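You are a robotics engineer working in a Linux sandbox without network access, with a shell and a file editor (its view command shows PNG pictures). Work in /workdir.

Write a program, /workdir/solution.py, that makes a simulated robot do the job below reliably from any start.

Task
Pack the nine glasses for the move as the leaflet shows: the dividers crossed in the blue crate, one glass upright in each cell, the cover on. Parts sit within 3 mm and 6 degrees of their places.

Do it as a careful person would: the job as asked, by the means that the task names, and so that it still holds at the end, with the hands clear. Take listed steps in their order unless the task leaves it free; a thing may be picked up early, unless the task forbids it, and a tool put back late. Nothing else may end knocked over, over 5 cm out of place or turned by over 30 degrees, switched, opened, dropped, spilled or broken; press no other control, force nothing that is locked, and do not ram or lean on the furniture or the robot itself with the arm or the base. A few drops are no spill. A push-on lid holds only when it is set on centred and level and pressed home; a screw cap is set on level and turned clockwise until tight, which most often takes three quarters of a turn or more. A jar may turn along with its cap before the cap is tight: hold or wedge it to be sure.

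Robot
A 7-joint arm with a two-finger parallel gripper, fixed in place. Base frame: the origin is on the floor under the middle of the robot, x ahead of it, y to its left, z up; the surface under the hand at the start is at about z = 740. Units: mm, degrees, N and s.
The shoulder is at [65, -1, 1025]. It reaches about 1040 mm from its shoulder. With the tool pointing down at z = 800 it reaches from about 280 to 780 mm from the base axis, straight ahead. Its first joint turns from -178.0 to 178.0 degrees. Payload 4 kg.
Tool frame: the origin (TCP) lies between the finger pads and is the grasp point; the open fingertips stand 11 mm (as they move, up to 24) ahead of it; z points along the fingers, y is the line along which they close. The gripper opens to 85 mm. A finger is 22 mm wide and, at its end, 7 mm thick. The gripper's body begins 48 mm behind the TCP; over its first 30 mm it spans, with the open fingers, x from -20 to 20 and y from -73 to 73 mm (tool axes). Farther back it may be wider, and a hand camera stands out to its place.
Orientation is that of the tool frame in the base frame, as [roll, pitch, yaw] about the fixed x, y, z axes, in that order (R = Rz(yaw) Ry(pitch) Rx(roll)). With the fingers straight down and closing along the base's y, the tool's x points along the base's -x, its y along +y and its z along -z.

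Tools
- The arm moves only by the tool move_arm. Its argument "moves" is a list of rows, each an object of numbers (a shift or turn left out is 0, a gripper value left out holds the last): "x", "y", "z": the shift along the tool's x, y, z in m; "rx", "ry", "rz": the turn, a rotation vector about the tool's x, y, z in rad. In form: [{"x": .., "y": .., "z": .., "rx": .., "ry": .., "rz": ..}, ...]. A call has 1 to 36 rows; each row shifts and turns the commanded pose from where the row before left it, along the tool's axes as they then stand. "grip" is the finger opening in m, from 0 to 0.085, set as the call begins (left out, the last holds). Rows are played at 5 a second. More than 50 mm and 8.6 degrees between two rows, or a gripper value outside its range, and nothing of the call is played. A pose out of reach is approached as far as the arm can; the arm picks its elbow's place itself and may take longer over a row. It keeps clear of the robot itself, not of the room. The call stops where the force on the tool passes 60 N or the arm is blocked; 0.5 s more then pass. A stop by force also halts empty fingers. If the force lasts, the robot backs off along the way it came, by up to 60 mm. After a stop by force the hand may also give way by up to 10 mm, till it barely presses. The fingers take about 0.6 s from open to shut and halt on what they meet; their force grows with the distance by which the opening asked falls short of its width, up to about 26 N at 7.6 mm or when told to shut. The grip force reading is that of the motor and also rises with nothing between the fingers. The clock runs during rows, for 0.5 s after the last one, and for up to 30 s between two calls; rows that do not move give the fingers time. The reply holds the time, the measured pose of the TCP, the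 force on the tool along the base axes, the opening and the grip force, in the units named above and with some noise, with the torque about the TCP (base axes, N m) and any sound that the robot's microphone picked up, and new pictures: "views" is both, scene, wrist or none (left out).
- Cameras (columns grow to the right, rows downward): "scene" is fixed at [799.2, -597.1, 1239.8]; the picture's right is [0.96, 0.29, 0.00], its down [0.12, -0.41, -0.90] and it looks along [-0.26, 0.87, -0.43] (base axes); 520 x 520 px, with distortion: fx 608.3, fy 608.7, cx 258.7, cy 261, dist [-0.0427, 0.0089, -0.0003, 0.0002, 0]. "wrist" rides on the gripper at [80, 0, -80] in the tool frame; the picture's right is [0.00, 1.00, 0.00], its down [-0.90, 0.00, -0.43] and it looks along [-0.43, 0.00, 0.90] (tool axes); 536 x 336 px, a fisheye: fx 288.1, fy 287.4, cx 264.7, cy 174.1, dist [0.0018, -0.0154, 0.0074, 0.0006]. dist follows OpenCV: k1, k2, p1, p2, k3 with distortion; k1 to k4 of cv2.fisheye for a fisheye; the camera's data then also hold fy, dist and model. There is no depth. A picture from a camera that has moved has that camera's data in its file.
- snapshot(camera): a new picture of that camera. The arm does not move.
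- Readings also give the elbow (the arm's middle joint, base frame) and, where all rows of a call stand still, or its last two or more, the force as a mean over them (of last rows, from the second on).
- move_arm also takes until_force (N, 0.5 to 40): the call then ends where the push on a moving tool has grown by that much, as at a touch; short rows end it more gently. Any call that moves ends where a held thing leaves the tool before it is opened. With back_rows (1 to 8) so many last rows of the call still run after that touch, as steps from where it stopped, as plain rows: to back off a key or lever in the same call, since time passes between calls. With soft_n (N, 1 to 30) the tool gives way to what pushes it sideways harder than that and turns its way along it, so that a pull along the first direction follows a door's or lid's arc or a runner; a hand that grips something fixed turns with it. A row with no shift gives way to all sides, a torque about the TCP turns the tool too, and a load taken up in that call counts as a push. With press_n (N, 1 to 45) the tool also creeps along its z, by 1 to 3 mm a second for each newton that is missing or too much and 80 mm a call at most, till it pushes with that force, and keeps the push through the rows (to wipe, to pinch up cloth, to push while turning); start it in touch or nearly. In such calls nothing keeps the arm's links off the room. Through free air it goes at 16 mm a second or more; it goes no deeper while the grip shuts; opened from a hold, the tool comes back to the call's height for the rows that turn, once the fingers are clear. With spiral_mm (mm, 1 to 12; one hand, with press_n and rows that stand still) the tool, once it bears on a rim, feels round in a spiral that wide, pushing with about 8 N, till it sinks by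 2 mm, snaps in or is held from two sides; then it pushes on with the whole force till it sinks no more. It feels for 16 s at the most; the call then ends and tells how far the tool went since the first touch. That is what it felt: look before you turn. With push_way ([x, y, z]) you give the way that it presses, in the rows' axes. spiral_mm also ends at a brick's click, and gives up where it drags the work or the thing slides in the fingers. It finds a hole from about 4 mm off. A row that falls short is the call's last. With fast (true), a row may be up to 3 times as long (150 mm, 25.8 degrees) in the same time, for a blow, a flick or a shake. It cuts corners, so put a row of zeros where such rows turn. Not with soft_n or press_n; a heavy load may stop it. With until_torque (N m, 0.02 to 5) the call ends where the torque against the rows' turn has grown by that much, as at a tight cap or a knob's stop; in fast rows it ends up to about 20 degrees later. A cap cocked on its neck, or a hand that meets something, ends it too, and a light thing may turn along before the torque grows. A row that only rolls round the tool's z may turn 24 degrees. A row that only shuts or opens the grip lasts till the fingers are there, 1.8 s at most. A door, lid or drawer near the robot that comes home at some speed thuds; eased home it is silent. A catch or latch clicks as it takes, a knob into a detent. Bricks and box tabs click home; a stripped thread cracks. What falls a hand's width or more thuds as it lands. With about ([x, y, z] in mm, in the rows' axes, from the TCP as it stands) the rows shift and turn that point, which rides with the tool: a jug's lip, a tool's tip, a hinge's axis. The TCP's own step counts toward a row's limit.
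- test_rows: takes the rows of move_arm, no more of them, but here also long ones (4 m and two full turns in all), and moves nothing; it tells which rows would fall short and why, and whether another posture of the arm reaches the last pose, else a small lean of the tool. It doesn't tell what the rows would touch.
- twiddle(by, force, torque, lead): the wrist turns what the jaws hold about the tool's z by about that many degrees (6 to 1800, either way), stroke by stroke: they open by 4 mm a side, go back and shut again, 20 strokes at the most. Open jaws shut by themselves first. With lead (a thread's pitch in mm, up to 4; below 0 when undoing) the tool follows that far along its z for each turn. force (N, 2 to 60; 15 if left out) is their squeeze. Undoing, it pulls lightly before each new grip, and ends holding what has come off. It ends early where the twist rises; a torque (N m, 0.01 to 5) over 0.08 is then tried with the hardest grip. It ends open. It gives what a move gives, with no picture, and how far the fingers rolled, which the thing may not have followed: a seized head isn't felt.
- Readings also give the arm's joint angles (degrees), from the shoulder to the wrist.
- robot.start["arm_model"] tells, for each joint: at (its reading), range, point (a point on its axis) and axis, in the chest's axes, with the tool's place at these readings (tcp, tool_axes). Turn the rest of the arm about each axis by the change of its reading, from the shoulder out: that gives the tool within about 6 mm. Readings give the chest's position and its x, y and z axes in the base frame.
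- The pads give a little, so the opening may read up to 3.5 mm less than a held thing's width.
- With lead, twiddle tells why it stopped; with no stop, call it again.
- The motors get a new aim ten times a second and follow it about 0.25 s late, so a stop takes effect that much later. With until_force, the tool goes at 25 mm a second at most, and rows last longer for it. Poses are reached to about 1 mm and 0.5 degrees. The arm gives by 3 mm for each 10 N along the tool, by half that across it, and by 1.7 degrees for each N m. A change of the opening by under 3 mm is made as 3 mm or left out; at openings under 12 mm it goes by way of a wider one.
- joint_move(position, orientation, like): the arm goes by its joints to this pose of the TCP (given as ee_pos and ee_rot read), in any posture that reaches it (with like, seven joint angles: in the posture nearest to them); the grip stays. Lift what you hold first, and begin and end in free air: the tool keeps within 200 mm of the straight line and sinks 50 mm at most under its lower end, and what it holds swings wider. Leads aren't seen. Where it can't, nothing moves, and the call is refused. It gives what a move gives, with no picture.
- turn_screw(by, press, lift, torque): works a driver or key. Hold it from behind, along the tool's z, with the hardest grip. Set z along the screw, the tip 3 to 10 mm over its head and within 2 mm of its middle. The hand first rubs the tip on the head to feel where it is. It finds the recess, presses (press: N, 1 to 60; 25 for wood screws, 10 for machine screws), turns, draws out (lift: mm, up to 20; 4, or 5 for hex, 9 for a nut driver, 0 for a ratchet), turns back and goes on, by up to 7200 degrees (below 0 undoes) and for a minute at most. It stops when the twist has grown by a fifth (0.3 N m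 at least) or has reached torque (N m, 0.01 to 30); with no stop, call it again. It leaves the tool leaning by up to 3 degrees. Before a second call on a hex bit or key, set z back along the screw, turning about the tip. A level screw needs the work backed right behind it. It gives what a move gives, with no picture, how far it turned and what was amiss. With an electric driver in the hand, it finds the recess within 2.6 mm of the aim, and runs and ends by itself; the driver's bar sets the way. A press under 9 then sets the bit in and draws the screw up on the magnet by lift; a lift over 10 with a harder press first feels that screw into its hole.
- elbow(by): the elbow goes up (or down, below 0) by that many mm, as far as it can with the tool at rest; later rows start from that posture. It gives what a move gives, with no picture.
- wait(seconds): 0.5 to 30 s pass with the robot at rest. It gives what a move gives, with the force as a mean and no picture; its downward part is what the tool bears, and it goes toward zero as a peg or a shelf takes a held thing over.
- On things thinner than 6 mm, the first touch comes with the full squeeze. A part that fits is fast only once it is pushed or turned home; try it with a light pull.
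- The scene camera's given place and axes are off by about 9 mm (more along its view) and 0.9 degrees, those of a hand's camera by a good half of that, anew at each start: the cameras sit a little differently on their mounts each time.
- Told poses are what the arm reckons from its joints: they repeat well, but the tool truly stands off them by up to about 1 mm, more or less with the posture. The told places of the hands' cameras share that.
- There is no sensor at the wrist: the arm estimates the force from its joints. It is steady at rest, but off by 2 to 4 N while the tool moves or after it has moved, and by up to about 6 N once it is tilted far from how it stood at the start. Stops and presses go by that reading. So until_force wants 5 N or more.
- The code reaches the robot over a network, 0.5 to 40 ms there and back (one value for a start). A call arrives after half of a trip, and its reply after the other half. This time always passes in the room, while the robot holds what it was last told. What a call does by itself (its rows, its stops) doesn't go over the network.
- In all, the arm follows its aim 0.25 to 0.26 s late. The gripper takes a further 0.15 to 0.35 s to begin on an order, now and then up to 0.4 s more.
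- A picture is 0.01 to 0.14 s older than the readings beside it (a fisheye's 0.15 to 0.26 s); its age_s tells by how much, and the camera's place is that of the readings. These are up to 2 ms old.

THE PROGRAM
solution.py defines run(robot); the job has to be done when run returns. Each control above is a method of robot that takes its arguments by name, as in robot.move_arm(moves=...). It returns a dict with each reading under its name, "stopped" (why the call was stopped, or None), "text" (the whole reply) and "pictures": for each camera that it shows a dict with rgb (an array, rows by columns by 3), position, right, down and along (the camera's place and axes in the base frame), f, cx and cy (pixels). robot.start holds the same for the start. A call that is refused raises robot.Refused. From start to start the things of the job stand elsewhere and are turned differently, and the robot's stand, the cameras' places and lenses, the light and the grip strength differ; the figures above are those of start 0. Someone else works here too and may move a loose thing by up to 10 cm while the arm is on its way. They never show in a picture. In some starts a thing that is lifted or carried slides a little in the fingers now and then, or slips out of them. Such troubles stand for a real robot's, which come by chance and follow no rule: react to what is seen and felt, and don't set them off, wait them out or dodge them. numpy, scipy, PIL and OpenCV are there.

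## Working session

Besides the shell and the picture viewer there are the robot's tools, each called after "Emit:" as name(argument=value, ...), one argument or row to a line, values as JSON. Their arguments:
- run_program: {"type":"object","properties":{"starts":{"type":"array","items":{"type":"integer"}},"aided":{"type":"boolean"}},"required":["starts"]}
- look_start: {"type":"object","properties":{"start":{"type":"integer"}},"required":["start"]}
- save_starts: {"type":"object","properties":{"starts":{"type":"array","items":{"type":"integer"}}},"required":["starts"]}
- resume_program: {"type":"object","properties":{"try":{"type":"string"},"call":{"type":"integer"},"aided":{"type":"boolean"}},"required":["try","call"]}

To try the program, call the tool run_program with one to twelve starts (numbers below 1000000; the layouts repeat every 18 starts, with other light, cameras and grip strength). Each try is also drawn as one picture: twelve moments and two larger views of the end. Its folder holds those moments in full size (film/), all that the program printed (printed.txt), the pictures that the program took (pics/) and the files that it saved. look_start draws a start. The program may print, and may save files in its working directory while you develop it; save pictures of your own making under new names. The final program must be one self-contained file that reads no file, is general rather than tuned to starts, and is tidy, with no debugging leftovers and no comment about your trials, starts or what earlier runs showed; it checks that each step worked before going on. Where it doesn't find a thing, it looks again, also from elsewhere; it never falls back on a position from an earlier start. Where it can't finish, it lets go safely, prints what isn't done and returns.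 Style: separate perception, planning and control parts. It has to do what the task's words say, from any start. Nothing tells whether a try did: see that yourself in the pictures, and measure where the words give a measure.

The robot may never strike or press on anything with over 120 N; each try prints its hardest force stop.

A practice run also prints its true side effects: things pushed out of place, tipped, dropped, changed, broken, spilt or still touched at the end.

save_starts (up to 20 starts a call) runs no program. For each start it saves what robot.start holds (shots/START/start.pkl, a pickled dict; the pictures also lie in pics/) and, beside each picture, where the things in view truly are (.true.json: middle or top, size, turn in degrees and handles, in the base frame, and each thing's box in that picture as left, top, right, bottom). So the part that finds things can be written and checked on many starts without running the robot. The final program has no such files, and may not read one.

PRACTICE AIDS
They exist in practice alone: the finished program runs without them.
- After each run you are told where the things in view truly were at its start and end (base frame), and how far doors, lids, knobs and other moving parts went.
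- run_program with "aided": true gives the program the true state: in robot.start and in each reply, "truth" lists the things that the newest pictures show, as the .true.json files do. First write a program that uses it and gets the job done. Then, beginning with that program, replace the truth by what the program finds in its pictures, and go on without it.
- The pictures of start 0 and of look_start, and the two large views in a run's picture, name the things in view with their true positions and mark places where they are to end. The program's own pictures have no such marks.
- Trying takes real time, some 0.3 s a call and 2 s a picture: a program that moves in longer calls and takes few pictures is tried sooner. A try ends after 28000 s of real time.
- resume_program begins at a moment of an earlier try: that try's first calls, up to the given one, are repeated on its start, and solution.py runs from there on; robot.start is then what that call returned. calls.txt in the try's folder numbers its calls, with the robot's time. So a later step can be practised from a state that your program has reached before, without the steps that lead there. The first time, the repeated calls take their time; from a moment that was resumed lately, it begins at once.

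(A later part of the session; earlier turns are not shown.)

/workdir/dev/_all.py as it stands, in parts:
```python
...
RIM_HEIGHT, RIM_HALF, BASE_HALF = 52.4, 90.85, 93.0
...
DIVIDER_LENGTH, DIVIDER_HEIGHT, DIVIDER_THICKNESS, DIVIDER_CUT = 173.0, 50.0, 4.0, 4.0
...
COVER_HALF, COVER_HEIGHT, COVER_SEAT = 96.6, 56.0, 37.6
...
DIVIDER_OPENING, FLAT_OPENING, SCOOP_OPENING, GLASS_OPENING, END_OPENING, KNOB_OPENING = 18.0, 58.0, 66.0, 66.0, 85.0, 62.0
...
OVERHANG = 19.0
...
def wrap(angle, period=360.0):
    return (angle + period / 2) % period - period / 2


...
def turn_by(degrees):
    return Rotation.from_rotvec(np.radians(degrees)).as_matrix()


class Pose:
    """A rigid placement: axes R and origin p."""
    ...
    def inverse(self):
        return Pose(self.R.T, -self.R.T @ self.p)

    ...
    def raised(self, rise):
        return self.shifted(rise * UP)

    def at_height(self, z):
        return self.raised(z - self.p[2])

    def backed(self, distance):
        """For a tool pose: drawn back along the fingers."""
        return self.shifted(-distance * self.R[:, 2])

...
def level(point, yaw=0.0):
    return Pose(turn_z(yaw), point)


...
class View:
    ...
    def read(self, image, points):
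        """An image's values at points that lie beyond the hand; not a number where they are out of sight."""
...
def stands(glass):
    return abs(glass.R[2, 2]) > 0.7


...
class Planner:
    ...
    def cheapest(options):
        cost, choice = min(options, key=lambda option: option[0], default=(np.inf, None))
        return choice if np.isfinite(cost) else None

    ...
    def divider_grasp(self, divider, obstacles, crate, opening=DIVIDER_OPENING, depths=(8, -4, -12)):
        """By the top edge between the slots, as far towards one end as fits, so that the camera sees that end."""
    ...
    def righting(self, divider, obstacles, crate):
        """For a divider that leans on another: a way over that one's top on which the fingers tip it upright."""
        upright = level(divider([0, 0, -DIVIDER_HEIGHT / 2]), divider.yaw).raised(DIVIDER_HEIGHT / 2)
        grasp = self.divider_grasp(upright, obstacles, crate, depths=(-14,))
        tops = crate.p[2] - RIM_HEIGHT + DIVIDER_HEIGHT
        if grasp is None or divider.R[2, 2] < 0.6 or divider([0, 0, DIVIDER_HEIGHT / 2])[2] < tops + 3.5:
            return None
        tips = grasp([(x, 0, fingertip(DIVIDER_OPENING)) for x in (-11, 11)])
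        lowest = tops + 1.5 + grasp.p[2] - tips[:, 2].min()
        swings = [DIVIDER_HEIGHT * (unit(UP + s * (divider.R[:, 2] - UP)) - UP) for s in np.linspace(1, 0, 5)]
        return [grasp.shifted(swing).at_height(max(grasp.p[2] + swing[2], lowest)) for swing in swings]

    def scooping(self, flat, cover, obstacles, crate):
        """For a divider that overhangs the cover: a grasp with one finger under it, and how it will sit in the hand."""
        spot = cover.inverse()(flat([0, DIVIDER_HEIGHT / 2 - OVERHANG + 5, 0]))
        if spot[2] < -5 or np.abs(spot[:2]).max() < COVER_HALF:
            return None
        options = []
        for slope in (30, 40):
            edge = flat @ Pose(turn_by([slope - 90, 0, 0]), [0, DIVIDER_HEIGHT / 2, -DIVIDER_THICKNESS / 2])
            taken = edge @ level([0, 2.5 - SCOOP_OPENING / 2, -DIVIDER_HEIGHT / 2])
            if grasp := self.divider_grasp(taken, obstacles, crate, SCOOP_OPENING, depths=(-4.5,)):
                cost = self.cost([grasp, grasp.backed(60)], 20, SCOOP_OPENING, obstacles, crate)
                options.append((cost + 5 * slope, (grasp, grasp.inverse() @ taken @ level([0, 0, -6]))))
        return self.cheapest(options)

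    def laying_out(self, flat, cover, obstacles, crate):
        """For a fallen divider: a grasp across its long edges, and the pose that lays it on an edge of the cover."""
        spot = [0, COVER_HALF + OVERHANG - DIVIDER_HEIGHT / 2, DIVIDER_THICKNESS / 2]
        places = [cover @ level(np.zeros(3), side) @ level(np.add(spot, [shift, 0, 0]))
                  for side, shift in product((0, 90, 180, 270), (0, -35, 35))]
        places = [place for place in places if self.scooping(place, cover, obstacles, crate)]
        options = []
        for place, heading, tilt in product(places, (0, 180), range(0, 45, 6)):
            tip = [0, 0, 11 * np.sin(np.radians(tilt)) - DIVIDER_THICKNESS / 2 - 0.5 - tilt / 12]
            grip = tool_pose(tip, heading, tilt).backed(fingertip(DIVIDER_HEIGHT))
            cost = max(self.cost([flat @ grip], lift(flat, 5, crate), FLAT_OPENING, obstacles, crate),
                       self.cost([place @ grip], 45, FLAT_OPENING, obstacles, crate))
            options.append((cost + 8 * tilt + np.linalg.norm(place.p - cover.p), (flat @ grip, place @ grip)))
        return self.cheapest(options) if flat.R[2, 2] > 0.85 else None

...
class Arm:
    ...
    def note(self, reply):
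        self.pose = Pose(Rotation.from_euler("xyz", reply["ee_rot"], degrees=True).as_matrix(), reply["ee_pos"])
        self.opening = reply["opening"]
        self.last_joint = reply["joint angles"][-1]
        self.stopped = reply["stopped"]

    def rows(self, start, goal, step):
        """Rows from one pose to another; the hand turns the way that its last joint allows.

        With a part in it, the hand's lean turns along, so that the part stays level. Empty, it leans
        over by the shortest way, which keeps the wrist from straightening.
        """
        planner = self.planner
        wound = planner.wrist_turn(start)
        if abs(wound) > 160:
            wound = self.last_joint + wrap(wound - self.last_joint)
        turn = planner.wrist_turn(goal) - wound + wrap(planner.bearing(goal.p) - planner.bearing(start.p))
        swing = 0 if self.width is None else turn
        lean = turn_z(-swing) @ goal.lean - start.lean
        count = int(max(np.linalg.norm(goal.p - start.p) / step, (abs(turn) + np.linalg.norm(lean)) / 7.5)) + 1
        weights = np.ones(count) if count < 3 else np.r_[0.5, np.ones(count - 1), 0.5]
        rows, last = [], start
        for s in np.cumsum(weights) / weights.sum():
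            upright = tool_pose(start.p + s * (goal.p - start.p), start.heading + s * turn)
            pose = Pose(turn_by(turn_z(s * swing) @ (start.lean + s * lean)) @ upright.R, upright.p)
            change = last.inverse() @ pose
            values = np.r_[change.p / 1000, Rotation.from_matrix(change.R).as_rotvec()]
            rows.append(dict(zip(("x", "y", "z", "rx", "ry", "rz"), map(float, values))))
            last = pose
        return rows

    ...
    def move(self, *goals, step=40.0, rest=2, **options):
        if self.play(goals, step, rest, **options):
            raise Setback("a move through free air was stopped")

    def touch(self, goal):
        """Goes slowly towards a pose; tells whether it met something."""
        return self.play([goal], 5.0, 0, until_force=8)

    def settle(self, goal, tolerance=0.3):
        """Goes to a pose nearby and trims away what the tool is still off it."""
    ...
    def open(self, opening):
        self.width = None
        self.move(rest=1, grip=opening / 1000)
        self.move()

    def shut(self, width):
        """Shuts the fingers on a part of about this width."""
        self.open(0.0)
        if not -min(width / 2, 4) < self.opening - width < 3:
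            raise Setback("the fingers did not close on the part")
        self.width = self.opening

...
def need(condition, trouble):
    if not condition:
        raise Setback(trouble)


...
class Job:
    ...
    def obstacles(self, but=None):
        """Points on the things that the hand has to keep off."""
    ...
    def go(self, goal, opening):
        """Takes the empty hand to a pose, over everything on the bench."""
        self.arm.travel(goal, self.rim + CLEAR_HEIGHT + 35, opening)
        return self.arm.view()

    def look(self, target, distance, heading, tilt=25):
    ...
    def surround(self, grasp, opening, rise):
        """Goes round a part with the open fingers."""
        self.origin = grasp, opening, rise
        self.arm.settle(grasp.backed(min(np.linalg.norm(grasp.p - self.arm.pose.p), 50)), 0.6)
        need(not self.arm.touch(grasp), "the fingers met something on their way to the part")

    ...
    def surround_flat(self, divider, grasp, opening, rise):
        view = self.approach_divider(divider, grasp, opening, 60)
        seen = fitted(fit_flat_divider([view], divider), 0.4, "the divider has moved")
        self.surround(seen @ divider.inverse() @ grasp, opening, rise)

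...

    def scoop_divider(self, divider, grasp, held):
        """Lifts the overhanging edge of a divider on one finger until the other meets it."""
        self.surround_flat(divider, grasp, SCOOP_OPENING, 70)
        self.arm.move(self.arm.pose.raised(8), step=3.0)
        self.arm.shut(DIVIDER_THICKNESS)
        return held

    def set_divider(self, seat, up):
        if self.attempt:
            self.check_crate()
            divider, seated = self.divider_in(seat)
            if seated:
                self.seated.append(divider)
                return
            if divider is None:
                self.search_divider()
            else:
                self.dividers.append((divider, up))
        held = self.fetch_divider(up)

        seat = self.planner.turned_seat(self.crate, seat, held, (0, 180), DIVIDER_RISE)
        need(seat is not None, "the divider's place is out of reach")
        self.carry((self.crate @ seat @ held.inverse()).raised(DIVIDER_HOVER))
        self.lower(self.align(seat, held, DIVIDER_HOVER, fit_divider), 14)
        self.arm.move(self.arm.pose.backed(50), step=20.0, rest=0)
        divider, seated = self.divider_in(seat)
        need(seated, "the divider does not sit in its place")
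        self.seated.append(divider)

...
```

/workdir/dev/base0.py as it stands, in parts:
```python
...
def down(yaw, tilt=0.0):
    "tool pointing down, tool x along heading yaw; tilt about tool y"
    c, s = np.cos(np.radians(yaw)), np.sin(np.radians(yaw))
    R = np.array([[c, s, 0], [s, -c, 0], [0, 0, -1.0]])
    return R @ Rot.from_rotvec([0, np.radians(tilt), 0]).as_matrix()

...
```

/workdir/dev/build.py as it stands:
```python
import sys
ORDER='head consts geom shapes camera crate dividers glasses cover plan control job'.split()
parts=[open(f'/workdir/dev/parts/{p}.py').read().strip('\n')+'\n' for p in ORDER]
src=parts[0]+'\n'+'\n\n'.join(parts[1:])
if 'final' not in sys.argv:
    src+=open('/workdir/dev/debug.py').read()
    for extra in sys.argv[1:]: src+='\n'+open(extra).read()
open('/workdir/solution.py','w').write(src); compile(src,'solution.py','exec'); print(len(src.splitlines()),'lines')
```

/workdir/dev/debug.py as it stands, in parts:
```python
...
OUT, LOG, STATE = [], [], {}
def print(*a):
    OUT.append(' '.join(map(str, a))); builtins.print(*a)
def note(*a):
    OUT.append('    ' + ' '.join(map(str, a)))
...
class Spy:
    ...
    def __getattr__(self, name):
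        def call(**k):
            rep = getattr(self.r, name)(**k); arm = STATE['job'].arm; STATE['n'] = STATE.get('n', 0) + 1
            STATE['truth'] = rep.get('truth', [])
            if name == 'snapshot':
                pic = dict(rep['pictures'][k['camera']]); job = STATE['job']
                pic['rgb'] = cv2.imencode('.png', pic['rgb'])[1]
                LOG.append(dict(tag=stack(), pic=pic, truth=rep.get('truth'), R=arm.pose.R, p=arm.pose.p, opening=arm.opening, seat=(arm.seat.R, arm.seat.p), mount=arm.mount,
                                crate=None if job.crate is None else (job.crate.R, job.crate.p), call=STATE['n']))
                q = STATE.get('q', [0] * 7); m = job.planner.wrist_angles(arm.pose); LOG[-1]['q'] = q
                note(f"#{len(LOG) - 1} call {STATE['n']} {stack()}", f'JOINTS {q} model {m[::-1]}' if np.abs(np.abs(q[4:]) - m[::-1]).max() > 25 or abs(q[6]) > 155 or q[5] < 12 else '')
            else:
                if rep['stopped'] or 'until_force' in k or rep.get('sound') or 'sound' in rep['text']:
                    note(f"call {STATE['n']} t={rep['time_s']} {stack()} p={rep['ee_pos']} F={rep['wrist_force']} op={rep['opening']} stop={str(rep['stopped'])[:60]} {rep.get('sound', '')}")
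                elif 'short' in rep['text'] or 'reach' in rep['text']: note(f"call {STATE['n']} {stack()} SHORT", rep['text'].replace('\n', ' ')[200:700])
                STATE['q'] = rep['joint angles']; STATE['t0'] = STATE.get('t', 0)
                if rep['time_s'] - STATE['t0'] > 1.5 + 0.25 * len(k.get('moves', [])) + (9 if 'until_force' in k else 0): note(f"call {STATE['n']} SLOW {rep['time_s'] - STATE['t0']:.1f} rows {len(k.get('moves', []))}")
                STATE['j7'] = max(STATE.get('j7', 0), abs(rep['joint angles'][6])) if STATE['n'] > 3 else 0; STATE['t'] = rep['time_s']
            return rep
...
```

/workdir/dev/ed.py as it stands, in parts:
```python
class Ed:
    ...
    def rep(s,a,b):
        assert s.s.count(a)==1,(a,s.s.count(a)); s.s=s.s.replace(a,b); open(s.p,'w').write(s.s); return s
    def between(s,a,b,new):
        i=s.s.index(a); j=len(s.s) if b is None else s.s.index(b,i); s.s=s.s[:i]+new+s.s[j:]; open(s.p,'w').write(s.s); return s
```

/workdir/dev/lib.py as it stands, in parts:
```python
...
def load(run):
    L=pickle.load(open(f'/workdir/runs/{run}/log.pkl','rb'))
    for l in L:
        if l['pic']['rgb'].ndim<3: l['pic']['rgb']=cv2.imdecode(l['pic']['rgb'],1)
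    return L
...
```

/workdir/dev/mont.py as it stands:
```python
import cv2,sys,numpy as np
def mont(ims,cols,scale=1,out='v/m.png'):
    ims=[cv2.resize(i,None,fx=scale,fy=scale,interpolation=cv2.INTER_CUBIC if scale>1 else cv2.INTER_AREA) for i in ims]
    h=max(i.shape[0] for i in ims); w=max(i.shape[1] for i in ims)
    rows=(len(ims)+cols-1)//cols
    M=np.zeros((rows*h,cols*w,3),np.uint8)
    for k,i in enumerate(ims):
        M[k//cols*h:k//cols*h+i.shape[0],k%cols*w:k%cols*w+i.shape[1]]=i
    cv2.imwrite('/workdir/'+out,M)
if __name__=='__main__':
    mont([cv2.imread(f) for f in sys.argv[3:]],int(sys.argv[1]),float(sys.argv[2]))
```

```bash
cd /workdir/dev; cat > t_q.py <<'E'
import pickle,glob,numpy as np
np.set_printoptions(precision=0,suppress=True,linewidth=200)
for f in sorted(glob.glob('/workdir/runs/01[0-6]_start*/log.pkl')):
    L=pickle.load(open(f,'rb')); q=np.array([l['q'] for l in L[1:] if 'q' in l])
    if len(q): print(f.split('/')[3], q.min(0), q.max(0))
E
python t_q.py; cat ed.py; cat lib.py; python - <<'E'
import pickle
s=pickle.load(open('/workdir/shots/0/start.pkl','rb')) if __import__('os').path.exists('/workdir/shots/0/start.pkl') else None
print(s and {k:v for k,v in s.items() if k not in('pictures','text','truth')})
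E
```

```text
010_start11 [ -20.    7.  -55.   39.  -25.   32. -122.] [ 84.  76.  31. 114.  43.  94. 118.]
010_start13 [   3.    6.  -40.   43.  -36.   33. -110.] [ 97.  66.  61. 115.  22.  98. 131.]
010_start15 [ -24.   -5.  -56.   52.  -43.   26. -115.] [ 90.  62.  71. 126.  38.  88. 140.]
010_start16 [ -38.   -4.  -75.   52.  -37.   27. -126.] [ 90.  83.  57. 130.  54.  90. 132.]
010_start17 [  -5.   -8.  -46.   54.  -29.   24. -122.] [ 95.  57.  36. 129.  38.  87. 120.]
010_start18 [ -30.    2.  -53.   50.  -40.   28. -127.] [ 94.  62.  66. 122.  37.  94. 134.]
010_start20 [ -29.   -6.  -72.   53.  -42.   29. -130.] [102.  80.  70. 127.  53.  89. 137.]
010_start26 [ -34.   -6.  -59.   57.  -25.   26. -119.] [ 81.  72.  39. 126.  43.  85. 121.]
011_start21 [ -73.  -19.  -91.   45.  -41.   29. -161.] [104.  64.  69. 131.  73.  94. 137.]
011_start23 [ -56.  -13.  -75.   68.  -37.   24. -138.] [ 95.  50.  52. 132.  40.  79. 140.]
011_start28 [ -36.   -8.  -35.   44.  -36.   27. -108.] [ 90.  58.  60. 129.  31.  86. 132.]
011_start31 [ -38.    3.  -78.   43.  -41.   29. -119.] [ 96.  86.  68. 119.  57. 101. 134.]
012_start36 [ -19.   -1.  -22.   47.  -42.   30. -104.] [ 98.  64.  69. 123.  30.  93. 137.]
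012_start37 [ -22.    4.  -39.   43.  -13.   34. -122.] [ 72.  62.  32. 118.  28.  93. 119.]
012_start38 [ -22.   -8.  -18.   49.  -39.   27. -104.] [ 88.  60.  65. 129.  32.  87. 135.]
012_start39 [ -51.  -14.  -60.   44.  -20.   29. -132.] [ 45.  62.  13. 130.  47.  88. 108.]
012_start40 [-31. -12. -36.  68. -46.  28. -98.] [ 97.  61.  75. 130.  38.  88. 147.]
012_start41 [ -24.  -12.  -32.   68.  -36.   26. -136.] [ 95.  50.  50. 132.  39.  80. 135.]
012_start42 [ -34.    1.  -59.   47.  -18.   31. -131.] [ 82.  63.  12. 121.  36.  92. 109.]
012_start43 [ -22.   -4.  -30.   56.  -41.   28. -104.] [100.  64.  69. 125.  33.  90. 137.]
012_start44 [ -21.   -9.  -18.   50.  -37.   28. -107.] [ 86.  58.  62. 129.  32.  86. 133.]
012_start45 [ -20.  -11.   -7.   57.  -40.   28. -104.] [ 88.  64.  68. 131.  28.  90. 137.]
013_start36 [ -20.   -1.  -20.   47.  -42.   28. -132.] [ 98.  64.  70. 123.  30.  93. 137.]
013_start38 [ -30.   -8.  -14.   47.  -39.   27. -105.] [ 89.  65.  65. 129.  32.  87. 135.]
013_start39 [ -50.  -14.  -61.   43.  -19.   29. -131.] [ 45.  62.  14. 130.  47.  88. 108.]
013_start40 [ -56.  -12.  -78.   44.  -46.   25. -110.] [ 96.  61.  76. 130.  39.  89. 148.]
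013_start41 [ -44.  -12.  -58.   69.  -37.   24. -139.] [ 95.  50.  50. 132.  39.  80. 135.]
013_start43 [ -25.   -4.  -28.   45.  -42.   26. -104.] [100.  63.  68. 125.  32.  90. 137.]
016_start39 [ -51.  -14.  -62.   44.  -19.   28. -131.] [ 45.  62.  14. 130.  48.  88. 108.]
016_start40 [-32. -12. -33.  45. -49.  25. -96.] [100.  64.  80. 131.  48.  90. 148.]
016_start41 [-150.  -70. -132.   61.  -75.    1. -112.] [ 96.  60.  74. 132.  39.  97. 135.]
016_start43 [ -26.   -4.  -26.   46.  -42.   27. -103.] [ 98.  64.  69. 125.  43.  90. 138.]
016_start46 [ -34.   -9.  -42.   43.  -26.   29. -124.] [ 70.  56.  32. 128.  39.  82. 118.]
016_start47 [ -20.    4.  -27.   40.  -22.   32. -117.] [ 92.  62.  44. 118.  22.  94. 124.]
016_start49 [ -64.    3. -123.   44. -157. -106. -108.] [ 96.  86.  65. 118.  26.  99. 176.]
016_start51 [ -30.   -6.  -44.   45.  -25.   27. -123.] [ 82.  61.  40. 127.  38.  80. 117.]
class Ed:
    def __init__(s,p): s.p='/workdir/dev/'+(p if p.endswith('.py') else f'parts/{p}.py'); s.s=open(s.p).read()
    def rep(s,a,b):
        assert s.s.count(a)==1,(a,s.s.count(a)); s.s=s.s.replace(a,b); open(s.p,'w').write(s.s); return s
    def between(s,a,b,new):
        i=s.s.index(a); j=len(s.s) if b is None else s.s.index(b,i); s.s=s.s[:i]+new+s.s[j:]; open(s.p,'w').write(s.s); return s
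import sys,pickle,glob,os
sys.path.insert(0,'/workdir/dev')
from mont import mont
ORDER=[p for p in 'head consts geom shapes camera crate dividers glasses cover plan control job'.split() if os.path.exists(f'/workdir/dev/parts/{p}.py')]
SRC='\n\n'.join(open(f'/workdir/dev/parts/{p}.py').read().strip('\n')+'\n' for p in ORDER)
exec(compile(SRC,'/workdir/dev/_all.py','exec')); open('/workdir/dev/_all.py','w').write(SRC)
np.set_printoptions(precision=2,suppress=True,linewidth=170)
def load(run):
    L=pickle.load(open(f'/workdir/runs/{run}/log.pkl','rb'))
    for l in L:
        if l['pic']['rgb'].ndim<3: l['pic']['rgb']=cv2.imdecode(l['pic']['rgb'],1)
    return L
def mk(l,mount=None):
    v=View(l['pic'],Pose(*l['seat']) if 'seat' in l else Pose(l['R'],l['p']).inverse()@told_pose(l['pic']),l['opening'],l.get('mount',np.zeros(6)) if mount is None else mount); v.rgb=l['pic']['rgb']; v.l=l; return v
def draw(v,items=(),fit=None,S=2,crop=None):
    im=cv2.resize(np.ascontiguousarray(v.rgb[...,::-1]),None,fx=S,fy=S,interpolation=cv2.INTER_CUBIC)
    P=lambda q:(int(round((q[0]+.5)*S-.5)),int(round((q[1]+.5)*S-.5)))
    for solid,pose in items:
        pts=pose(solid.outline(pose.inverse()(v.camera.p))[0])
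        for q,h in zip(v.project(pts),v.hidden(pts)):
            if np.abs(q).max()<2000: cv2.circle(im,P(q),1 if S>1 else 0,(255,0,255) if h else (0,255,255),-1)
    if fit is not None:
        for e in fit:
            if e.view is v:
                for q in e.pixels: cv2.circle(im,P(q),1 if S>1 else 0,(0,0,255),-1)
    if crop: im=im[crop[1]*S:crop[3]*S,crop[0]*S:crop[2]*S]
    return im
RUNS=['005_start2','006_start3','006_start8','006_start11','006_start12']
{'stopped': None, 'time_s': 0.0, 'ee_pos': [132.5, 429.7, 1051.0], 'ee_rot': [180.0, 0.0, 180.0], 'wrist_force': [0.0, 0.0, 0.0], 'wrist_torque': [0.0, 0.0, 0.0], 'opening': 85.2, 'grip_force': 0.1, 'joint angles': [79.2, 17.8, -1.5, 84.2, 0.5, 78.0, 99.3], 'elbow': [89.0, 125.0, 1426.1], 'chest position': [0.0, 0.1, 1024.7], 'chest axes': [[1.0, 0.0, 0.0], [0.0, 1.0, 0.0], [0.0, 0.0, 1.0]], 'arm_model': {'at': [79.17, 17.76, -1.52, 84.19, 0.49, 78.02, 99.25], 'range': [[-175.0, 175.0], [-126.0, 126.0], [-175.0, 175.0], [2.0, 145.0], [-175.0, 175.0], [-117.0, 117.0], [-175.0, 175.0]], 'point': [[60.0, 0.0, -128.4], [65.3, -1.0, 0.0], [83.6, 60.8, 200.4], [89.4, 124.9, 400.8], [116.0, 327.2, 357.7], [132.5, 429.5, 335.7], [132.4, 429.6, 168.3]], 'axis': [[0.0, 0.0, 1.0], [-0.9822, 0.1879, 0.0], [-0.0573, -0.2996, -0.9524], [-0.9866, 0.163, 0.0081], [-0.1578, -0.9655, 0.207], [-0.9869, 0.1612, -0.0003], [-0.0004, -0.0006, 1.0]], 'slides': [False, False, False, False, False, False, False], 'tcp': [132.5, 429.7, 26.2], 'tool_axes': [[-1.0, 0.0005, -0.0004], [0.0005, 1.0, 0.0006], [0.0004, 0.0006, -1.0]]}}
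```

```bash
cd /workdir/dev; cp -r parts parts_016; python - <<'E'
from ed import Ed
p=Ed('plan')
p.between('    def scooping(','    def laying_out(','''    def scooping(self, flat, cover, obstacles, crate):
        """For a divider that overhangs the cover: a grasp with a finger under it, and the poses of both once it stands."""
        spot = cover.inverse()(flat([0, DIVIDER_HEIGHT / 2 - OVERHANG + 5, 0]))
        if spot[2] < -5 or np.abs(spot[:2]).max() < COVER_HALF:
            return None
        upright = level(flat([0, -DIVIDER_HEIGHT / 2, 0]), flat.yaw).at_height(cover.p[2] + DIVIDER_HEIGHT / 2)
        options = []
        for slope in (30, 40):
            edge = flat @ Pose(turn_by([slope - 90, 0, 0]), [0, DIVIDER_HEIGHT / 2, -DIVIDER_THICKNESS / 2])
            taken = edge @ level([0, 2.5 - SCOOP_OPENING / 2, -DIVIDER_HEIGHT / 2])
            if grasp := self.divider_grasp(taken, obstacles, crate, SCOOP_OPENING, depths=(-4.5,)):
                goal = upright @ taken.inverse() @ grasp
                cost = self.cost([grasp, grasp.backed(60), goal.raised(20)], 20, SCOOP_OPENING, obstacles, crate)
                options.append((cost + 5 * slope, (grasp, goal, upright)))
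        return self.cheapest(options)

''')
p.rep('''        tops = crate.p[2] - RIM_HEIGHT + DIVIDER_HEIGHT
        if grasp is None''','''        near = np.linalg.norm((obstacles - divider([0, 0, DIVIDER_HEIGHT / 2]))[:, :2], axis=1) < 35
        tops = obstacles[near, 2].max(initial=crate.p[2] - RIM_HEIGHT + DIVIDER_HEIGHT)
        if grasp is None''')
j=Ed('job')
j.between('    def scoop_divider(','    def set_divider(','''    def scoop_divider(self, divider, grasp, goal, upright):
        """Lifts the overhanging edge of a divider on one finger, stands it on the cover and takes it deeper."""
        self.surround_flat(divider, grasp, SCOOP_OPENING, 70)
        self.arm.move(self.arm.pose.raised(8), step=3.0)
        self.arm.shut(DIVIDER_THICKNESS)
        self.arm.move(self.arm.pose.raised(25), goal.raised(35), step=15.0)
        self.arm.settle(goal.raised(35))
        need(self.arm.touch(goal.raised(-6)), "the divider does not come to stand on the cover")
        self.arm.open(DIVIDER_OPENING)
        self.surround(self.arm.pose.at_height(upright.p[2] + DIVIDER_HEIGHT / 2 - 8), DIVIDER_OPENING, 50)
        self.arm.shut(DIVIDER_THICKNESS)
        return self.arm.pose.inverse() @ upright

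''')
j.rep('''        """Takes the empty hand to a pose, over everything on the bench."""
''','''        """Takes the empty hand to a pose, over everything on the bench."""
        if self.arm.contorted:
            self.arm.unwind()
''')
c=Ed('control')
c.rep('''        self.last_joint = reply["joint angles"][-1]
        self.stopped = reply["stopped"]
''','''        self.joints = reply["joint angles"]
        self.stopped = reply["stopped"]

    @property
    def contorted(self):
        """Whether the wrist has flipped over or the elbow has swung far down."""
        return self.joints[5] < 12 or abs(self.joints[2]) > 100

    def unwind(self):
        """Takes the empty hand back to where it began, with the arm in its first posture."""
        start = self.robot.start
        self.move(self.pose.at_height(start["ee_pos"][2]))
        with suppress(self.robot.Refused):
            self.note(self.robot.joint_move(position=start["ee_pos"], orientation=start["ee_rot"],
                                            like=start["joint angles"]))
''')
c.rep('wound = self.last_joint + wrap(wound - self.last_joint)','wound = self.joints[6] + wrap(wound - self.joints[6])')
E
python - <<'E'
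import re
s=open('/workdir/dev/debug.py').read()
s=s.replace("                if rep['stopped'] or 'until_force' in k","                if name == 'joint_move': note('UNWIND', STATE.get('q'), '->', rep['joint angles'], rep['ee_pos'])\n                if rep['stopped'] or 'until_force' in k")
open('/workdir/dev/debug.py','w').write(s)
E
python build.py inj3.py
```

```text
1683 lines
```

Emit:
run_program(
  starts=[41,46,49,39],
  aided=true,
)

```text
start 41: the program ran to its end; ended at 292 s after 182 calls; force stops 0; side effects: none; picture: runs/017_start41/film.png
truly, at the start (base frame, mm): card divider middle [504.0, 210.0, 777.0], turned 45.0 degrees; card divider middle [526.0, 188.0, 777.0], turned 45.0 degrees; card divider middle [548.0, 166.0, 777.0], turned 45.0 degrees; card divider middle [570.0, 144.0, 777.0], turned 45.0 degrees; juice glass middle [62.0, 464.0, 791.0], turned 146.0 degrees; juice glass middle [122.0, 548.0, 791.0], turned -128.0 degrees; juice glass middle [204.0, 586.0, 791.0], turned -45.0 degrees; juice glass middle [134.0, 382.0, 791.0], turned -55.0 degrees; juice glass middle [195.0, 448.0, 791.0], turned -81.0 degrees; juice glass middle [263.0, 526.0, 791.0], turned -45.0 degrees; juice glass middle [215.0, 262.0, 791.0], turned 92.0 degrees; juice glass middle [281.0, 199.0, 791.0], turned -134.0 degrees; juice glass middle [322.0, 467.0, 791.0], turned -45.0 degrees; crate cover middle [684.0, 36.0, 794.0], turned 73.0 degrees; glass crate middle [403.0, 311.0, 779.0], turned -45.0 degrees; black work board middle [428.0, 286.0, 754.0], turned -45.0 degrees
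truly, at the end (base frame, mm): card divider middle [424.0, 332.0, 782.0], turned -45.0 degrees; card divider middle [382.0, 290.0, 782.0], turned -45.0 degrees; card divider middle [423.0, 290.0, 782.0], turned 45.0 degrees; card divider middle [383.0, 332.0, 782.0], turned -135.0 degrees; juice glass middle [62.0, 464.0, 791.0], turned 146.0 degrees; juice glass middle [122.0, 548.0, 791.0], turned -128.0 degrees; juice glass middle [204.0, 586.0, 791.0], turned -45.0 degrees; juice glass middle [134.0, 382.0, 791.0], turned -55.0 degrees; juice glass middle [195.0, 448.0, 791.0], turned -81.0 degrees; juice glass middle [263.0, 526.0, 791.0], turned -45.0 degrees; juice glass middle [215.0, 262.0, 791.0], turned 92.0 degrees; juice glass middle [281.0, 199.0, 791.0], turned -134.0 degrees; juice glass middle [322.0, 467.0, 791.0], turned -45.0 degrees; crate cover middle [684.0, 36.0, 794.0], turned 73.0 degrees; glass crate middle [403.0, 311.0, 779.0], turned -45.0 degrees; black work board middle [428.0, 287.0, 754.0], turned -45.0 degrees
DROP 1 1
divider 1: injected drop
  found [([162.0, 1.0, -16.0], 38, True)] truth [([162.0, 1.0, -15.0], 45.0, 37)]
  found [([141.0, 0.0, -28.0], 1, True)] truth []
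dividers [([0.0, 30.0, -22.0], -45.0, 0), ([0.0, -30.0, -22.0], -45.0, 0), ([29.0, -1.0, -22.0], 45.0, 180), ([-29.0, 1.0, -22.0], -135.0, 180)]
Not done: glass 1
time 292.4 j7 134.3 pics 47

start 46: the program ran to its end; ended at 475 s after 287 calls; force stops 0; side effects: none; picture: runs/017_start46/film.png
truly, at the start (base frame, mm): card divider middle [610.0, 104.0, 777.0], turned 45.0 degrees; card divider middle [632.0, 82.0, 777.0], turned 45.0 degrees; card divider middle [654.0, 60.0, 777.0], turned 45.0 degrees; card divider middle [676.0, 38.0, 777.0], turned 45.0 degrees; juice glass middle [180.0, 376.0, 791.0], turned 49.0 degrees; juice glass middle [224.0, 438.0, 791.0], turned 3.0 degrees; juice glass middle [310.0, 479.0, 791.0], turned -45.0 degrees; juice glass middle [250.0, 301.0, 791.0], turned -45.0 degrees; juice glass middle [310.0, 361.0, 791.0], turned -45.0 degrees; juice glass middle [369.0, 420.0, 791.0], turned -45.0 degrees; juice glass middle [282.0, 213.0, 791.0], turned -22.0 degrees; juice glass middle [369.0, 301.0, 791.0], turned -45.0 degrees; juice glass middle [428.0, 361.0, 791.0], turned -45.0 degrees; crate cover middle [776.0, -73.0, 794.0], turned 64.0 degrees
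truly, at the end (base frame, mm): card divider middle [530.0, 227.0, 782.0], turned -45.0 degrees; card divider middle [488.0, 184.0, 782.0], turned 135.0 degrees; card divider middle [530.0, 184.0, 782.0], turned 45.0 degrees; card divider middle [487.0, 226.0, 782.0], turned -135.0 degrees; juice glass middle [180.0, 376.0, 791.0], turned 49.0 degrees; juice glass middle [224.0, 438.0, 791.0], turned 3.0 degrees; juice glass middle [310.0, 479.0, 791.0], turned -45.0 degrees; juice glass middle [250.0, 301.0, 791.0], turned -45.0 degrees; juice glass middle [310.0, 361.0, 791.0], turned -45.0 degrees; juice glass middle [369.0, 420.0, 791.0], turned -45.0 degrees; juice glass middle [282.0, 213.0, 791.0], turned -22.0 degrees; juice glass middle [369.0, 301.0, 791.0], turned -45.0 degrees; juice glass middle [428.0, 361.0, 791.0], turned -45.0 degrees; crate cover middle [776.0, -73.0, 794.0], turned 64.0 degrees; glass crate middle [509.0, 206.0, 779.0], turned -45.0 degrees; black work board middle [534.0, 180.0, 754.0], turned -45.0 degrees
DROP 2 -1
divider 2: injected drop
  found [([139.0, -0.0, -34.0], 90, True)] truth [([139.0, -1.0, -35.0], 45.0, 90)]
divider 2: the fingers met something on their way to the part
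  found [([139.0, -0.0, -34.0], 90, True)] truth [([139.0, -1.0, -35.0], 45.0, 90)]
divider 2: the fingers met something on their way to the part
  found [([138.0, 1.0, -35.0], 89, True)] truth [([138.0, -0.0, -35.0], 45.0, 90)]
divider 2: the fingers met something on their way to the part
  found [([138.0, -2.0, -34.0], 89, True)] truth [([138.0, -3.0, -35.0], 45.0, 90)]
  found [([297.0, -39.0, 7.0], 89, True)] truth [([297.0, -39.0, 7.0], 63.0, 90)]
dividers [([-1.0, 29.0, -23.0], -45.0, 0), ([-0.0, -31.0, -23.0], 135.0, 0), ([30.0, -1.0, -23.0], 45.0, 180), ([-30.0, -2.0, -23.0], -135.0, 180)]
Not done: glass 1
time 475.1 j7 122.7 pics 78

start 49: the program ran to its end; ended at 330 s after 211 calls; force stops 0; side effects: none; picture: runs/017_start49/film.png
truly, at the start (base frame, mm): card divider middle [610.0, 245.0, 777.0], turned 45.0 degrees; card divider middle [632.0, 224.0, 777.0], turned 45.0 degrees; card divider middle [654.0, 202.0, 777.0], turned 45.0 degrees; card divider middle [676.0, 180.0, 777.0], turned 45.0 degrees; juice glass middle [155.0, 546.0, 791.0], turned -89.0 degrees; juice glass middle [251.0, 390.0, 791.0], turned -118.0 degrees; juice glass middle [290.0, 674.0, 791.0], turned -50.0 degrees; juice glass middle [216.0, 474.0, 791.0], turned -116.0 degrees; juice glass middle [310.0, 502.0, 791.0], turned -45.0 degrees; juice glass middle [369.0, 562.0, 791.0], turned -45.0 degrees; juice glass middle [431.0, 216.0, 791.0], turned -101.0 degrees; juice glass middle [369.0, 443.0, 791.0], turned -45.0 degrees; juice glass middle [428.0, 502.0, 791.0], turned -45.0 degrees; crate cover middle [778.0, 31.0, 794.0], turned -62.0 degrees
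truly, at the end (base frame, mm): card divider middle [531.0, 368.0, 782.0], turned -45.0 degrees; card divider middle [488.0, 326.0, 782.0], turned -45.0 degrees; card divider middle [531.0, 326.0, 782.0], turned 45.0 degrees; card divider middle [489.0, 368.0, 782.0], turned 45.0 degrees; juice glass middle [155.0, 546.0, 791.0], turned -89.0 degrees; juice glass middle [251.0, 390.0, 791.0], turned -118.0 degrees; juice glass middle [290.0, 674.0, 791.0], turned -50.0 degrees; juice glass middle [216.0, 474.0, 791.0], turned -116.0 degrees; juice glass middle [310.0, 502.0, 791.0], turned -45.0 degrees; juice glass middle [369.0, 562.0, 791.0], turned -45.0 degrees; juice glass middle [431.0, 216.0, 791.0], turned -101.0 degrees; juice glass middle [369.0, 443.0, 791.0], turned -45.0 degrees; juice glass middle [428.0, 502.0, 791.0], turned -45.0 degrees; crate cover middle [778.0, 31.0, 794.0], turned -62.0 degrees; glass crate middle [509.0, 347.0, 779.0], turned -45.0 degrees; black work board middle [534.0, 322.0, 754.0], turned -45.0 degrees
DROP 2 -1
divider 2: injected drop
  found [([139.0, -1.0, -34.0], 89, False)] truth [([140.0, -0.0, -35.0], 45.0, 90)]
  found [([383.0, -121.0, 8.0], 87, True)] truth [([384.0, -121.0, 7.0], 118.0, 90)]
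dividers [([1.0, 31.0, -23.0], -45.0, 0), ([0.0, -29.0, -23.0], -45.0, 0), ([31.0, 1.0, -23.0], 45.0, 180), ([-29.0, 1.0, -23.0], 45.0, 180)]
Not done: glass 1
time 330.3 j7 146.6 pics 50

start 39: the program ran to its end; ended at 1839 s after 1018 calls; force stops 0; side effects: none; picture: runs/017_start39/film.png
truly, at the start (base frame, mm): card divider middle [646.0, 69.0, 777.0], turned 45.0 degrees; card divider middle [667.0, 47.0, 777.0], turned 45.0 degrees; card divider middle [689.0, 25.0, 777.0], turned 45.0 degrees; card divider middle [711.0, 3.0, 777.0], turned 45.0 degrees; juice glass middle [238.0, 323.0, 791.0], turned -152.0 degrees; juice glass middle [282.0, 407.0, 791.0], turned -135.0 degrees; juice glass middle [345.0, 444.0, 791.0], turned -45.0 degrees; juice glass middle [286.0, 266.0, 791.0], turned -45.0 degrees; juice glass middle [345.0, 325.0, 791.0], turned -45.0 degrees; juice glass middle [404.0, 385.0, 791.0], turned -45.0 degrees; juice glass middle [489.0, 18.0, 791.0], turned 60.0 degrees; juice glass middle [396.0, 250.0, 791.0], turned 143.0 degrees; juice glass middle [464.0, 325.0, 791.0], turned -45.0 degrees; crate cover middle [811.0, -135.0, 794.0], turned -176.0 degrees; glass crate middle [544.0, 170.0, 779.0], turned -45.0 degrees; black work board middle [569.0, 145.0, 754.0], turned -45.0 degrees
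truly, at the end (base frame, mm): card divider middle [565.0, 191.0, 782.0], turned -45.0 degrees; card divider middle [525.0, 148.0, 782.0], turned -45.0 degrees; card divider middle [691.0, 5.0, 786.0], turned 45.0 degrees; card divider middle [712.0, 1.0, 777.0], turned 45.0 degrees; juice glass middle [238.0, 323.0, 791.0], turned -152.0 degrees; juice glass middle [282.0, 406.0, 791.0], turned -135.0 degrees; juice glass middle [345.0, 444.0, 791.0], turned -45.0 degrees; juice glass middle [286.0, 266.0, 791.0], turned -45.0 degrees; juice glass middle [345.0, 325.0, 791.0], turned -45.0 degrees; juice glass middle [405.0, 385.0, 791.0], turned -45.0 degrees; juice glass middle [489.0, 18.0, 791.0], turned 60.0 degrees; juice glass middle [396.0, 250.0, 791.0], turned 143.0 degrees; juice glass middle [464.0, 325.0, 791.0], turned -45.0 degrees; crate cover middle [811.0, -135.0, 794.0], turned -176.0 degrees; black work board middle [569.0, 145.0, 754.0], turned -45.0 degrees; glass crate middle [545.0, 170.0, 779.0], turned -45.0 degrees
ider 3: the divider does not come to stand
  found [([222.0, -6.0, -19.0], 45, False)] truth [([219.0, -6.0, -19.0], 45.0, 139)]
  found [([222.0, -8.0, -19.0], 46, False)] truth [([219.0, -8.0, -19.0], 45.0, 139)]
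  found [([222.0, -8.0, -19.0], 46, False)] truth [([219.0, -8.0, -19.0], 45.0, 139)]
  found [([222.0, -9.0, -19.0], 46, False)] truth [([219.0, -9.0, -19.0], 45.0, 139)]
  found [([222.0, -10.0, -19.0], 46, False)] truth [([219.0, -9.0, -19.0], 45.0, 139)]
  found [([222.0, -10.0, -19.0], 46, False)] truth [([219.0, -9.0, -19.0], 45.0, 139)]
divider 3: the divider does not come to stand
  found [([222.0, -10.0, -19.0], 46, False)] truth [([219.0, -9.0, -19.0], 45.0, 139)]
  found [([222.0, -11.0, -19.0], 46, False)] truth [([220.0, -10.0, -19.0], 45.0, 139)]
  found [([222.0, -11.0, -19.0], 46, False)] truth [([220.0, -10.0, -19.0], 45.0, 139)]
  found [([222.0, -11.0, -19.0], 46, False)] truth [([219.0, -11.0, -19.0], 45.0, 139)]
  found [([223.0, -11.0, -19.0], 46, False)] truth [([220.0, -10.0, -19.0], 45.0, 139)]
  found [([222.0, -11.0, -18.0], 46, False)] truth [([219.0, -11.0, -19.0], 45.0, 139)]
divider 3: the divider does not come to stand
  found [([222.0, -11.0, -18.0], 46, False)] truth [([219.0, -10.0, -19.0], 45.0, 139)]
  found [([222.0, -10.0, -20.0], 46, False)] truth [([219.0, -10.0, -19.0], 45.0, 139)]
  found [([222.0, -9.0, -19.0], 47, False)] truth [([219.0, -10.0, -19.0], 45.0, 139)]
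  found [([222.0, -10.0, -20.0], 46, False)] truth [([219.0, -10.0, -19.0], 45.0, 139)]
  found [([223.0, -10.0, -20.0], 46, False)] truth [([220.0, -11.0, -19.0], 45.0, 139)]
  found [([222.0, -11.0, -20.0], 47, False)] truth [([219.0, -12.0, -19.0], 45.0, 139)]
divider 3: the divider does not come to stand
  found [([222.0, -11.0, -20.0], 47, False)] truth [([219.0, -12.0, -19.0], 45.0, 139)]
  found [([222.0, -13.0, -19.0], 46, False)] truth [([219.0, -12.0, -19.0], 45.0, 139)]
  found [([222.0, -13.0, -19.0], 46, False)] truth [([219.0, -12.0, -19.0], 45.0, 139)]
  found [([222.0, -14.0, -19.0], 46, False)] truth [([219.0, -13.0, -19.0], 45.0, 139)]
  found [([222.0, -14.0, -19.0], 47, False)] truth [([219.0, -13.0, -19.0], 45.0, 139)]
  found [([222.0, -14.0, -19.0], 46, False)] truth [([219.0, -14.0, -19.0], 45.0, 139)]
divider 3: the divider does not come to stand
Not done: divider 3, divider 4, glass 1, glass 2, glass 3, glass 4, glass 5, glass 6, glass 7, glass 8, glass 9, checking the cells, the cover
time 1838.9 j7 131.8 pics 395
```

```bash
cd /workdir/runs; grep -v "^    #" 017_start39/out.txt | cut -c1-230 | sed -n '12,50p'; echo; grep -v "^    #" 017_start46/out.txt | cut -c1-230 | sed -n '8,50p'; echo;  grep -v "^    #" 017_start49/out.txt | cut -c1-230 | sed -n '12,40p'
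```

```text
      fit 0.82 [the part does not sit ] in crate [  1.9 -29.5  36. ] up [ 0.2 -0.1] - truth [ 0.6 -1.1 -0.2] tilt 0
    call 73 t=139.2 set_divider/lower p=[532.2, 141.2, 798.8] F=[1.2, 0.5, 0.3] op=4.1 stop=stopped in row 15: the force on the tool changed by as much  
      top 0.63 [ 0.  -0.4 -1.1] 0.1
      fit 0.91 [the divider has moved] in crate [205.1  -0.1 -27.4] up [0. 0.] - truth [ 1.  -1.1  0.5] tilt 180
    call 86 t=157.1 set_divider/fetch_divider/advance_divider/grip_divider/surround p=[698.2, 32.7, 793.8] F=[0.4, -0.9, -0.6] op=18.0 stop=None 
DROP 3 1
divider 3: injected drop
      top 0.03 [ 0.  -4.6 -9.3] 1.1
  found [([226.0, -0.0, -14.0], 35, False)] truth [([224.0, -1.0, -15.0], 45.0, 145)]
    call 110 SLOW 9.2 rows 5
    call 114 SLOW 5.1 rows 11
    call 116 t=202.3 set_divider/fetch_divider/advance_divider/right_divider/surround p=[724.1, 7.4, 828.6] F=[0.6, -2.4, -0.4] op=17.7 stop=None 
  found [([222.0, -1.0, -18.0], 46, False)] truth [([219.0, -1.0, -19.0], 45.0, 139)]
    call 129 SLOW 8.9 rows 5
    call 133 SLOW 5.8 rows 11
    call 135 t=238.3 set_divider/fetch_divider/advance_divider/drag_divider p=[702.1, 12.4, 819.8] F=[1.3, 3.0, -0.5] op=0.0 stop=stopped in row 10: the force on the tool changed by as much  
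  found [([222.0, -1.0, -19.0], 46, False)] truth [([219.0, -1.0, -19.0], 45.0, 139)]
    call 145 SLOW 7.1 rows 5
    call 149 SLOW 5.6 rows 11
    call 151 t=267.9 set_divider/fetch_divider/advance_divider/drag_divider p=[701.7, 12.3, 819.6] F=[-0.6, 1.0, 0.8] op=0.0 stop=stopped in row 10: the force on the tool changed by as much  
  found [([222.0, -2.0, -19.0], 46, False)] truth [([219.0, -2.0, -19.0], 45.0, 139)]
    call 161 SLOW 7.7 rows 5
    call 165 SLOW 5.5 rows 11
    call 167 t=298.0 set_divider/fetch_divider/advance_divider/drag_divider p=[701.2, 11.9, 819.9] F=[1.0, 0.0, 1.7] op=0.0 stop=stopped in row 9: the force on the tool changed by as much a 
  found [([222.0, -2.0, -18.0], 46, False)] truth [([219.0, -2.0, -19.0], 45.0, 139)]
    call 177 SLOW 9.1 rows 5
    call 181 SLOW 5.6 rows 11
    call 183 t=329.7 set_divider/fetch_divider/advance_divider/drag_divider p=[701.3, 11.9, 819.6] F=[-1.9, 1.1, 0.1] op=0.0 stop=stopped in row 10: the force on the tool changed by as much  
  found [([222.0, -3.0, -19.0], 46, False)] truth [([219.0, -2.0, -19.0], 45.0, 139)]
divider 3: the divider does not come to stand
    call 193 SLOW 8.0 rows 12
      top 0.02 [ 0.  -2.4 -3.3] 2.9
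    call 205 SLOW 9.2 rows 15
    call 211 SLOW 8.2 rows 5
  found [([222.0, -3.0, -19.0], 46, False)] truth [([219.0, -2.0, -19.0], 45.0, 139)]
    call 217 SLOW 9.0 rows 5
    call 221 SLOW 5.7 rows 11
    call 223 t=404.6 set_divider/fetch_divider/advance_divider/drag_divider p=[701.3, 11.9, 819.5] F=[-0.5, 0.8, -0.2] op=0.0 stop=stopped in row 10: the force on the tool changed by as much  
  found [([222.0, -4.0, -19.0], 46, False)] truth [([219.0, -4.0, -19.0], 45.0, 139)]

    call 50 t=96.8 set_divider/lower p=[537.9, 218.6, 798.4] F=[0.8, 2.7, 4.4] op=3.9 stop=stopped in row 15: the force on the tool changed by as much  
      top 0.87 [0.  0.3 0.1] 0.2
      fit 0.87 [the divider has moved] in crate [173.9  -0.1 -27.4] up [0. 0.] - truth [0.6 0.3 0.6] tilt 0
    call 63 t=114.4 set_divider/fetch_divider/advance_divider/grip_divider/surround p=[640.8, 90.5, 794.4] F=[1.1, 0.4, 3.9] op=17.7 stop=None 
DROP 2 -1
divider 2: injected drop
      top 0.00 [0. 0. 0.] 0.0
  found [([139.0, -0.0, -34.0], 90, True)] truth [([139.0, -1.0, -35.0], 45.0, 90)]
    call 87 SLOW 8.8 rows 5
    call 91 SLOW 6.1 rows 13
      fit 0.87 [the divider has moved] in crate [139.6   0.3 -35.6] up [  0.  -57.3] - truth [ 0.9  0.3 -0.5] tilt 90
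    call 97 t=169.1 set_divider/fetch_divider/advance_divider/lay_out_divider/surround_flat/surround p=[608.7, 106.9, 799.5] F=[1.9, 1.3, 2.8] op=58.4 stop=stopped in row 11: the force on the tool changed by as much  
divider 2: the fingers met something on their way to the part
      top 0.00 [0. 0. 0.] 0.0
  found [([139.0, -0.0, -34.0], 90, True)] truth [([139.0, -1.0, -35.0], 45.0, 90)]
    call 112 SLOW 9.8 rows 7
    call 116 SLOW 6.2 rows 13
      fit 0.87 [the divider has moved] in crate [139.6  -0.  -35.4] up [  0.2 -57.3] - truth [ 0.8  0.2 -0.4] tilt 90
    call 120 t=211.7 set_divider/fetch_divider/advance_divider/lay_out_divider/surround_flat/surround p=[609.1, 106.9, 799.6] F=[1.8, 2.2, 4.2] op=58.4 stop=stopped in row 11: the force on the tool changed by as much  
divider 2: the fingers met something on their way to the part
      top 0.00 [0. 0. 0.] 0.0
  found [([138.0, 1.0, -35.0], 89, True)] truth [([138.0, -0.0, -35.0], 45.0, 90)]
    call 135 SLOW 8.9 rows 7
    call 139 SLOW 6.3 rows 13
      fit 0.87 [the divider has moved] in crate [138.2   0.7 -35.9] up [ -0.2 -57.3] - truth [ 1.   0.5 -0.9] tilt 90
    call 142 t=252.5 set_divider/fetch_divider/advance_divider/lay_out_divider/surround_flat/surround p=[609.7, 106.7, 798.9] F=[2.3, 1.2, 4.3] op=58.4 stop=stopped in row 12: the force on the tool changed by as much  
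divider 2: the fingers met something on their way to the part
      top 0.00 [0. 0. 0.] 0.0
  found [([138.0, -2.0, -34.0], 89, True)] truth [([138.0, -3.0, -35.0], 45.0, 90)]
    call 157 SLOW 9.2 rows 7
    call 161 SLOW 6.2 rows 13
      fit 0.86 [the divider has moved] in crate [138.5  -1.8 -35.4] up [  0.1 -57.3] - truth [ 0.8  0.2 -0.4] tilt 90
    call 164 t=293.8 set_divider/fetch_divider/advance_divider/lay_out_divider/surround_flat/surround p=[609.7, 104.9, 788.9] F=[3.4, -1.1, 3.3] op=58.0 stop=None 
    call 165 SLOW 1.8 rows 1
      fit 0.55 [the cover has moved] in crate [383.1 -11.6   4.1] up [0.1 0.2] - truth [-0.2  1.1 15.1] tilt 0
    call 174 t=306.9 set_divider/fetch_divider/advance_divider/lay_out_divider/lower p=[694.9, -31.0, 831.2] F=[2.3, 1.6, 2.1] op=49.9 stop=stopped in row 6: the force on the tool changed by as much a 
  found [([297.0, -39.0, 7.0], 89, True)] truth [([297.0, -39.0, 7.0], 63.0, 90)]
    call 185 SLOW 9.7 rows 8
      fit 0.77 [the divider has moved] in crate [296.6 -39.3   6. ] up [  0.1 -57.3] - truth [-0.2  0.3 -1. ] tilt 90
    call 194 t=345.7 set_divider/fetch_divider/advance_divider/scoop_divider/surround_flat/surround p=[682.8, -35.8, 835.1] F=[0.6, 2.6, 2.3] op=66.5 stop=None 
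    call 201 t=357.3 set_divider/fetch_divider/advance_divider/scoop_divider p=[713.2, -51.2, 876.6] F=[2.9, 2.6, 2.3] op=3.9 stop=stopped in row 8: the force on the tool changed by as much a 
    call 209 t=366.8 set_divider/fetch_divider/advance_divider/scoop_divider/surround p=[711.8, -52.4, 850.5] F=[2.1, 3.0, 2.8] op=17.9 stop=None 
      fit 0.96 [the part does not sit ] in crate [  3.1 -28.9  36.9] up [0.2 0.1] - truth [ 0.2  0.1 -1.1] tilt 0

DROP 2 -1
divider 2: injected drop
      top 0.00 [0. 0. 0.] 0.0
  found [([139.0, -1.0, -34.0], 89, False)] truth [([140.0, -0.0, -35.0], 45.0, 90)]
    call 88 SLOW 7.5 rows 5
    call 92 SLOW 5.7 rows 14
      fit 0.87 [the divider has moved] in crate [138.9  -0.8 -35.2] up [ 0.4 57.3] - truth [-0.8  0.2 -0.5] tilt 90
    call 97 t=164.8 set_divider/fetch_divider/advance_divider/lay_out_divider/surround_flat/surround p=[608.5, 246.1, 789.1] F=[2.6, -0.7, 1.7] op=57.9 stop=None 
      fit 0.54 [the cover has moved] in crate [411.1 -34.4   4.5] up [-0.  0.] - truth [-1.3  0.5 15.1] tilt 0
    call 104 t=175.3 set_divider/fetch_divider/advance_divider/lay_out_divider/lower p=[697.6, -10.7, 831.0] F=[-2.2, 1.9, 1.0] op=49.9 stop=stopped in row 6: the force on the tool changed by as much a 
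  found [([383.0, -121.0, 8.0], 87, True)] truth [([384.0, -121.0, 7.0], 118.0, 90)]
    call 115 SLOW 10.2 rows 10
    call 119 SLOW 6.9 rows 20
      fit 0.66 [the divider has moved] in crate [ 383.5 -122.5    6.8] up [ 0.  57.2] - truth [-0.9 -0.5 -0.5] tilt 90
    call 123 t=212.0 set_divider/fetch_divider/advance_divider/scoop_divider/surround_flat/surround p=[678.9, -7.6, 838.5] F=[-0.1, 1.0, 1.9] op=66.4 stop=None 
    call 132 t=226.0 set_divider/fetch_divider/advance_divider/scoop_divider p=[713.6, 9.9, 876.9] F=[1.1, 1.7, 1.4] op=4.0 stop=stopped in row 8: the force on the tool changed by as much a 
    call 140 t=235.5 set_divider/fetch_divider/advance_divider/scoop_divider/surround p=[713.6, 9.2, 851.0] F=[0.3, 2.2, -1.8] op=17.9 stop=None 
      fit 0.97 [the part does not sit ] in crate [  1.  -30.8  38.3] up [-0.2 -0.4] - truth [-1.3  0.  -1. ] tilt 1
    call 150 t=253.1 set_divider/lower p=[493.8, 318.9, 797.7] F=[1.2, -0.4, 0.3] op=4.0 stop=stopped in row 15: the force on the tool changed by as much  
      top 0.76 [0.  0.  0.5] 0.2
      fit 0.91 [the divider has moved] in crate [205.3   0.2 -27.4] up [0. 0.] - truth [-0.5  0.1  0.3] tilt 180
    call 163 t=269.9 set_divider/fetch_divider/advance_divider/grip_divider/surround p=[662.4, 210.3, 793.4] F=[1.0, 0.8, 0.8] op=17.6 stop=None 
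      fit 0.94 [the part does not sit ] in crate [29.5 -2.  37.5] up [-0.2 -0.1] - truth [-0.6  0.2  0.2] tilt 180
    call 174 t=285.8 set_divider/lower p=[537.9, 334.7, 799.3] F=[0.5, 0.0, 2.7] op=4.0 stop=stopped in row 15: the force on the tool changed by as much  
      top 0.82 [ 0.  -0.5 -0.3] 0.2
      fit 0.88 [the divider has moved] in crate [235.9   0.2 -27.4] up [0. 0.] - truth [-0.6  0.2  0.3] tilt 180
    call 189 t=304.1 set_divider/fetch_divider/advance_divider/grip_divider/surround p=[683.7, 189.2, 793.9] F=[0.1, 1.2, 0.2] op=17.6 stop=None 
      fit 0.93 [the part does not sit ] in crate [-28.9   0.2  36.8] up [-0.1 -0.1] - truth [-1.5  0.1  0.5] tilt 180
    call 200 t=319.7 set_divider/lower p=[496.6, 376.9, 799.3] F=[0.4, 0.6, 1.1] op=4.0 stop=stopped in row 15: the force on the tool changed by as much  
```

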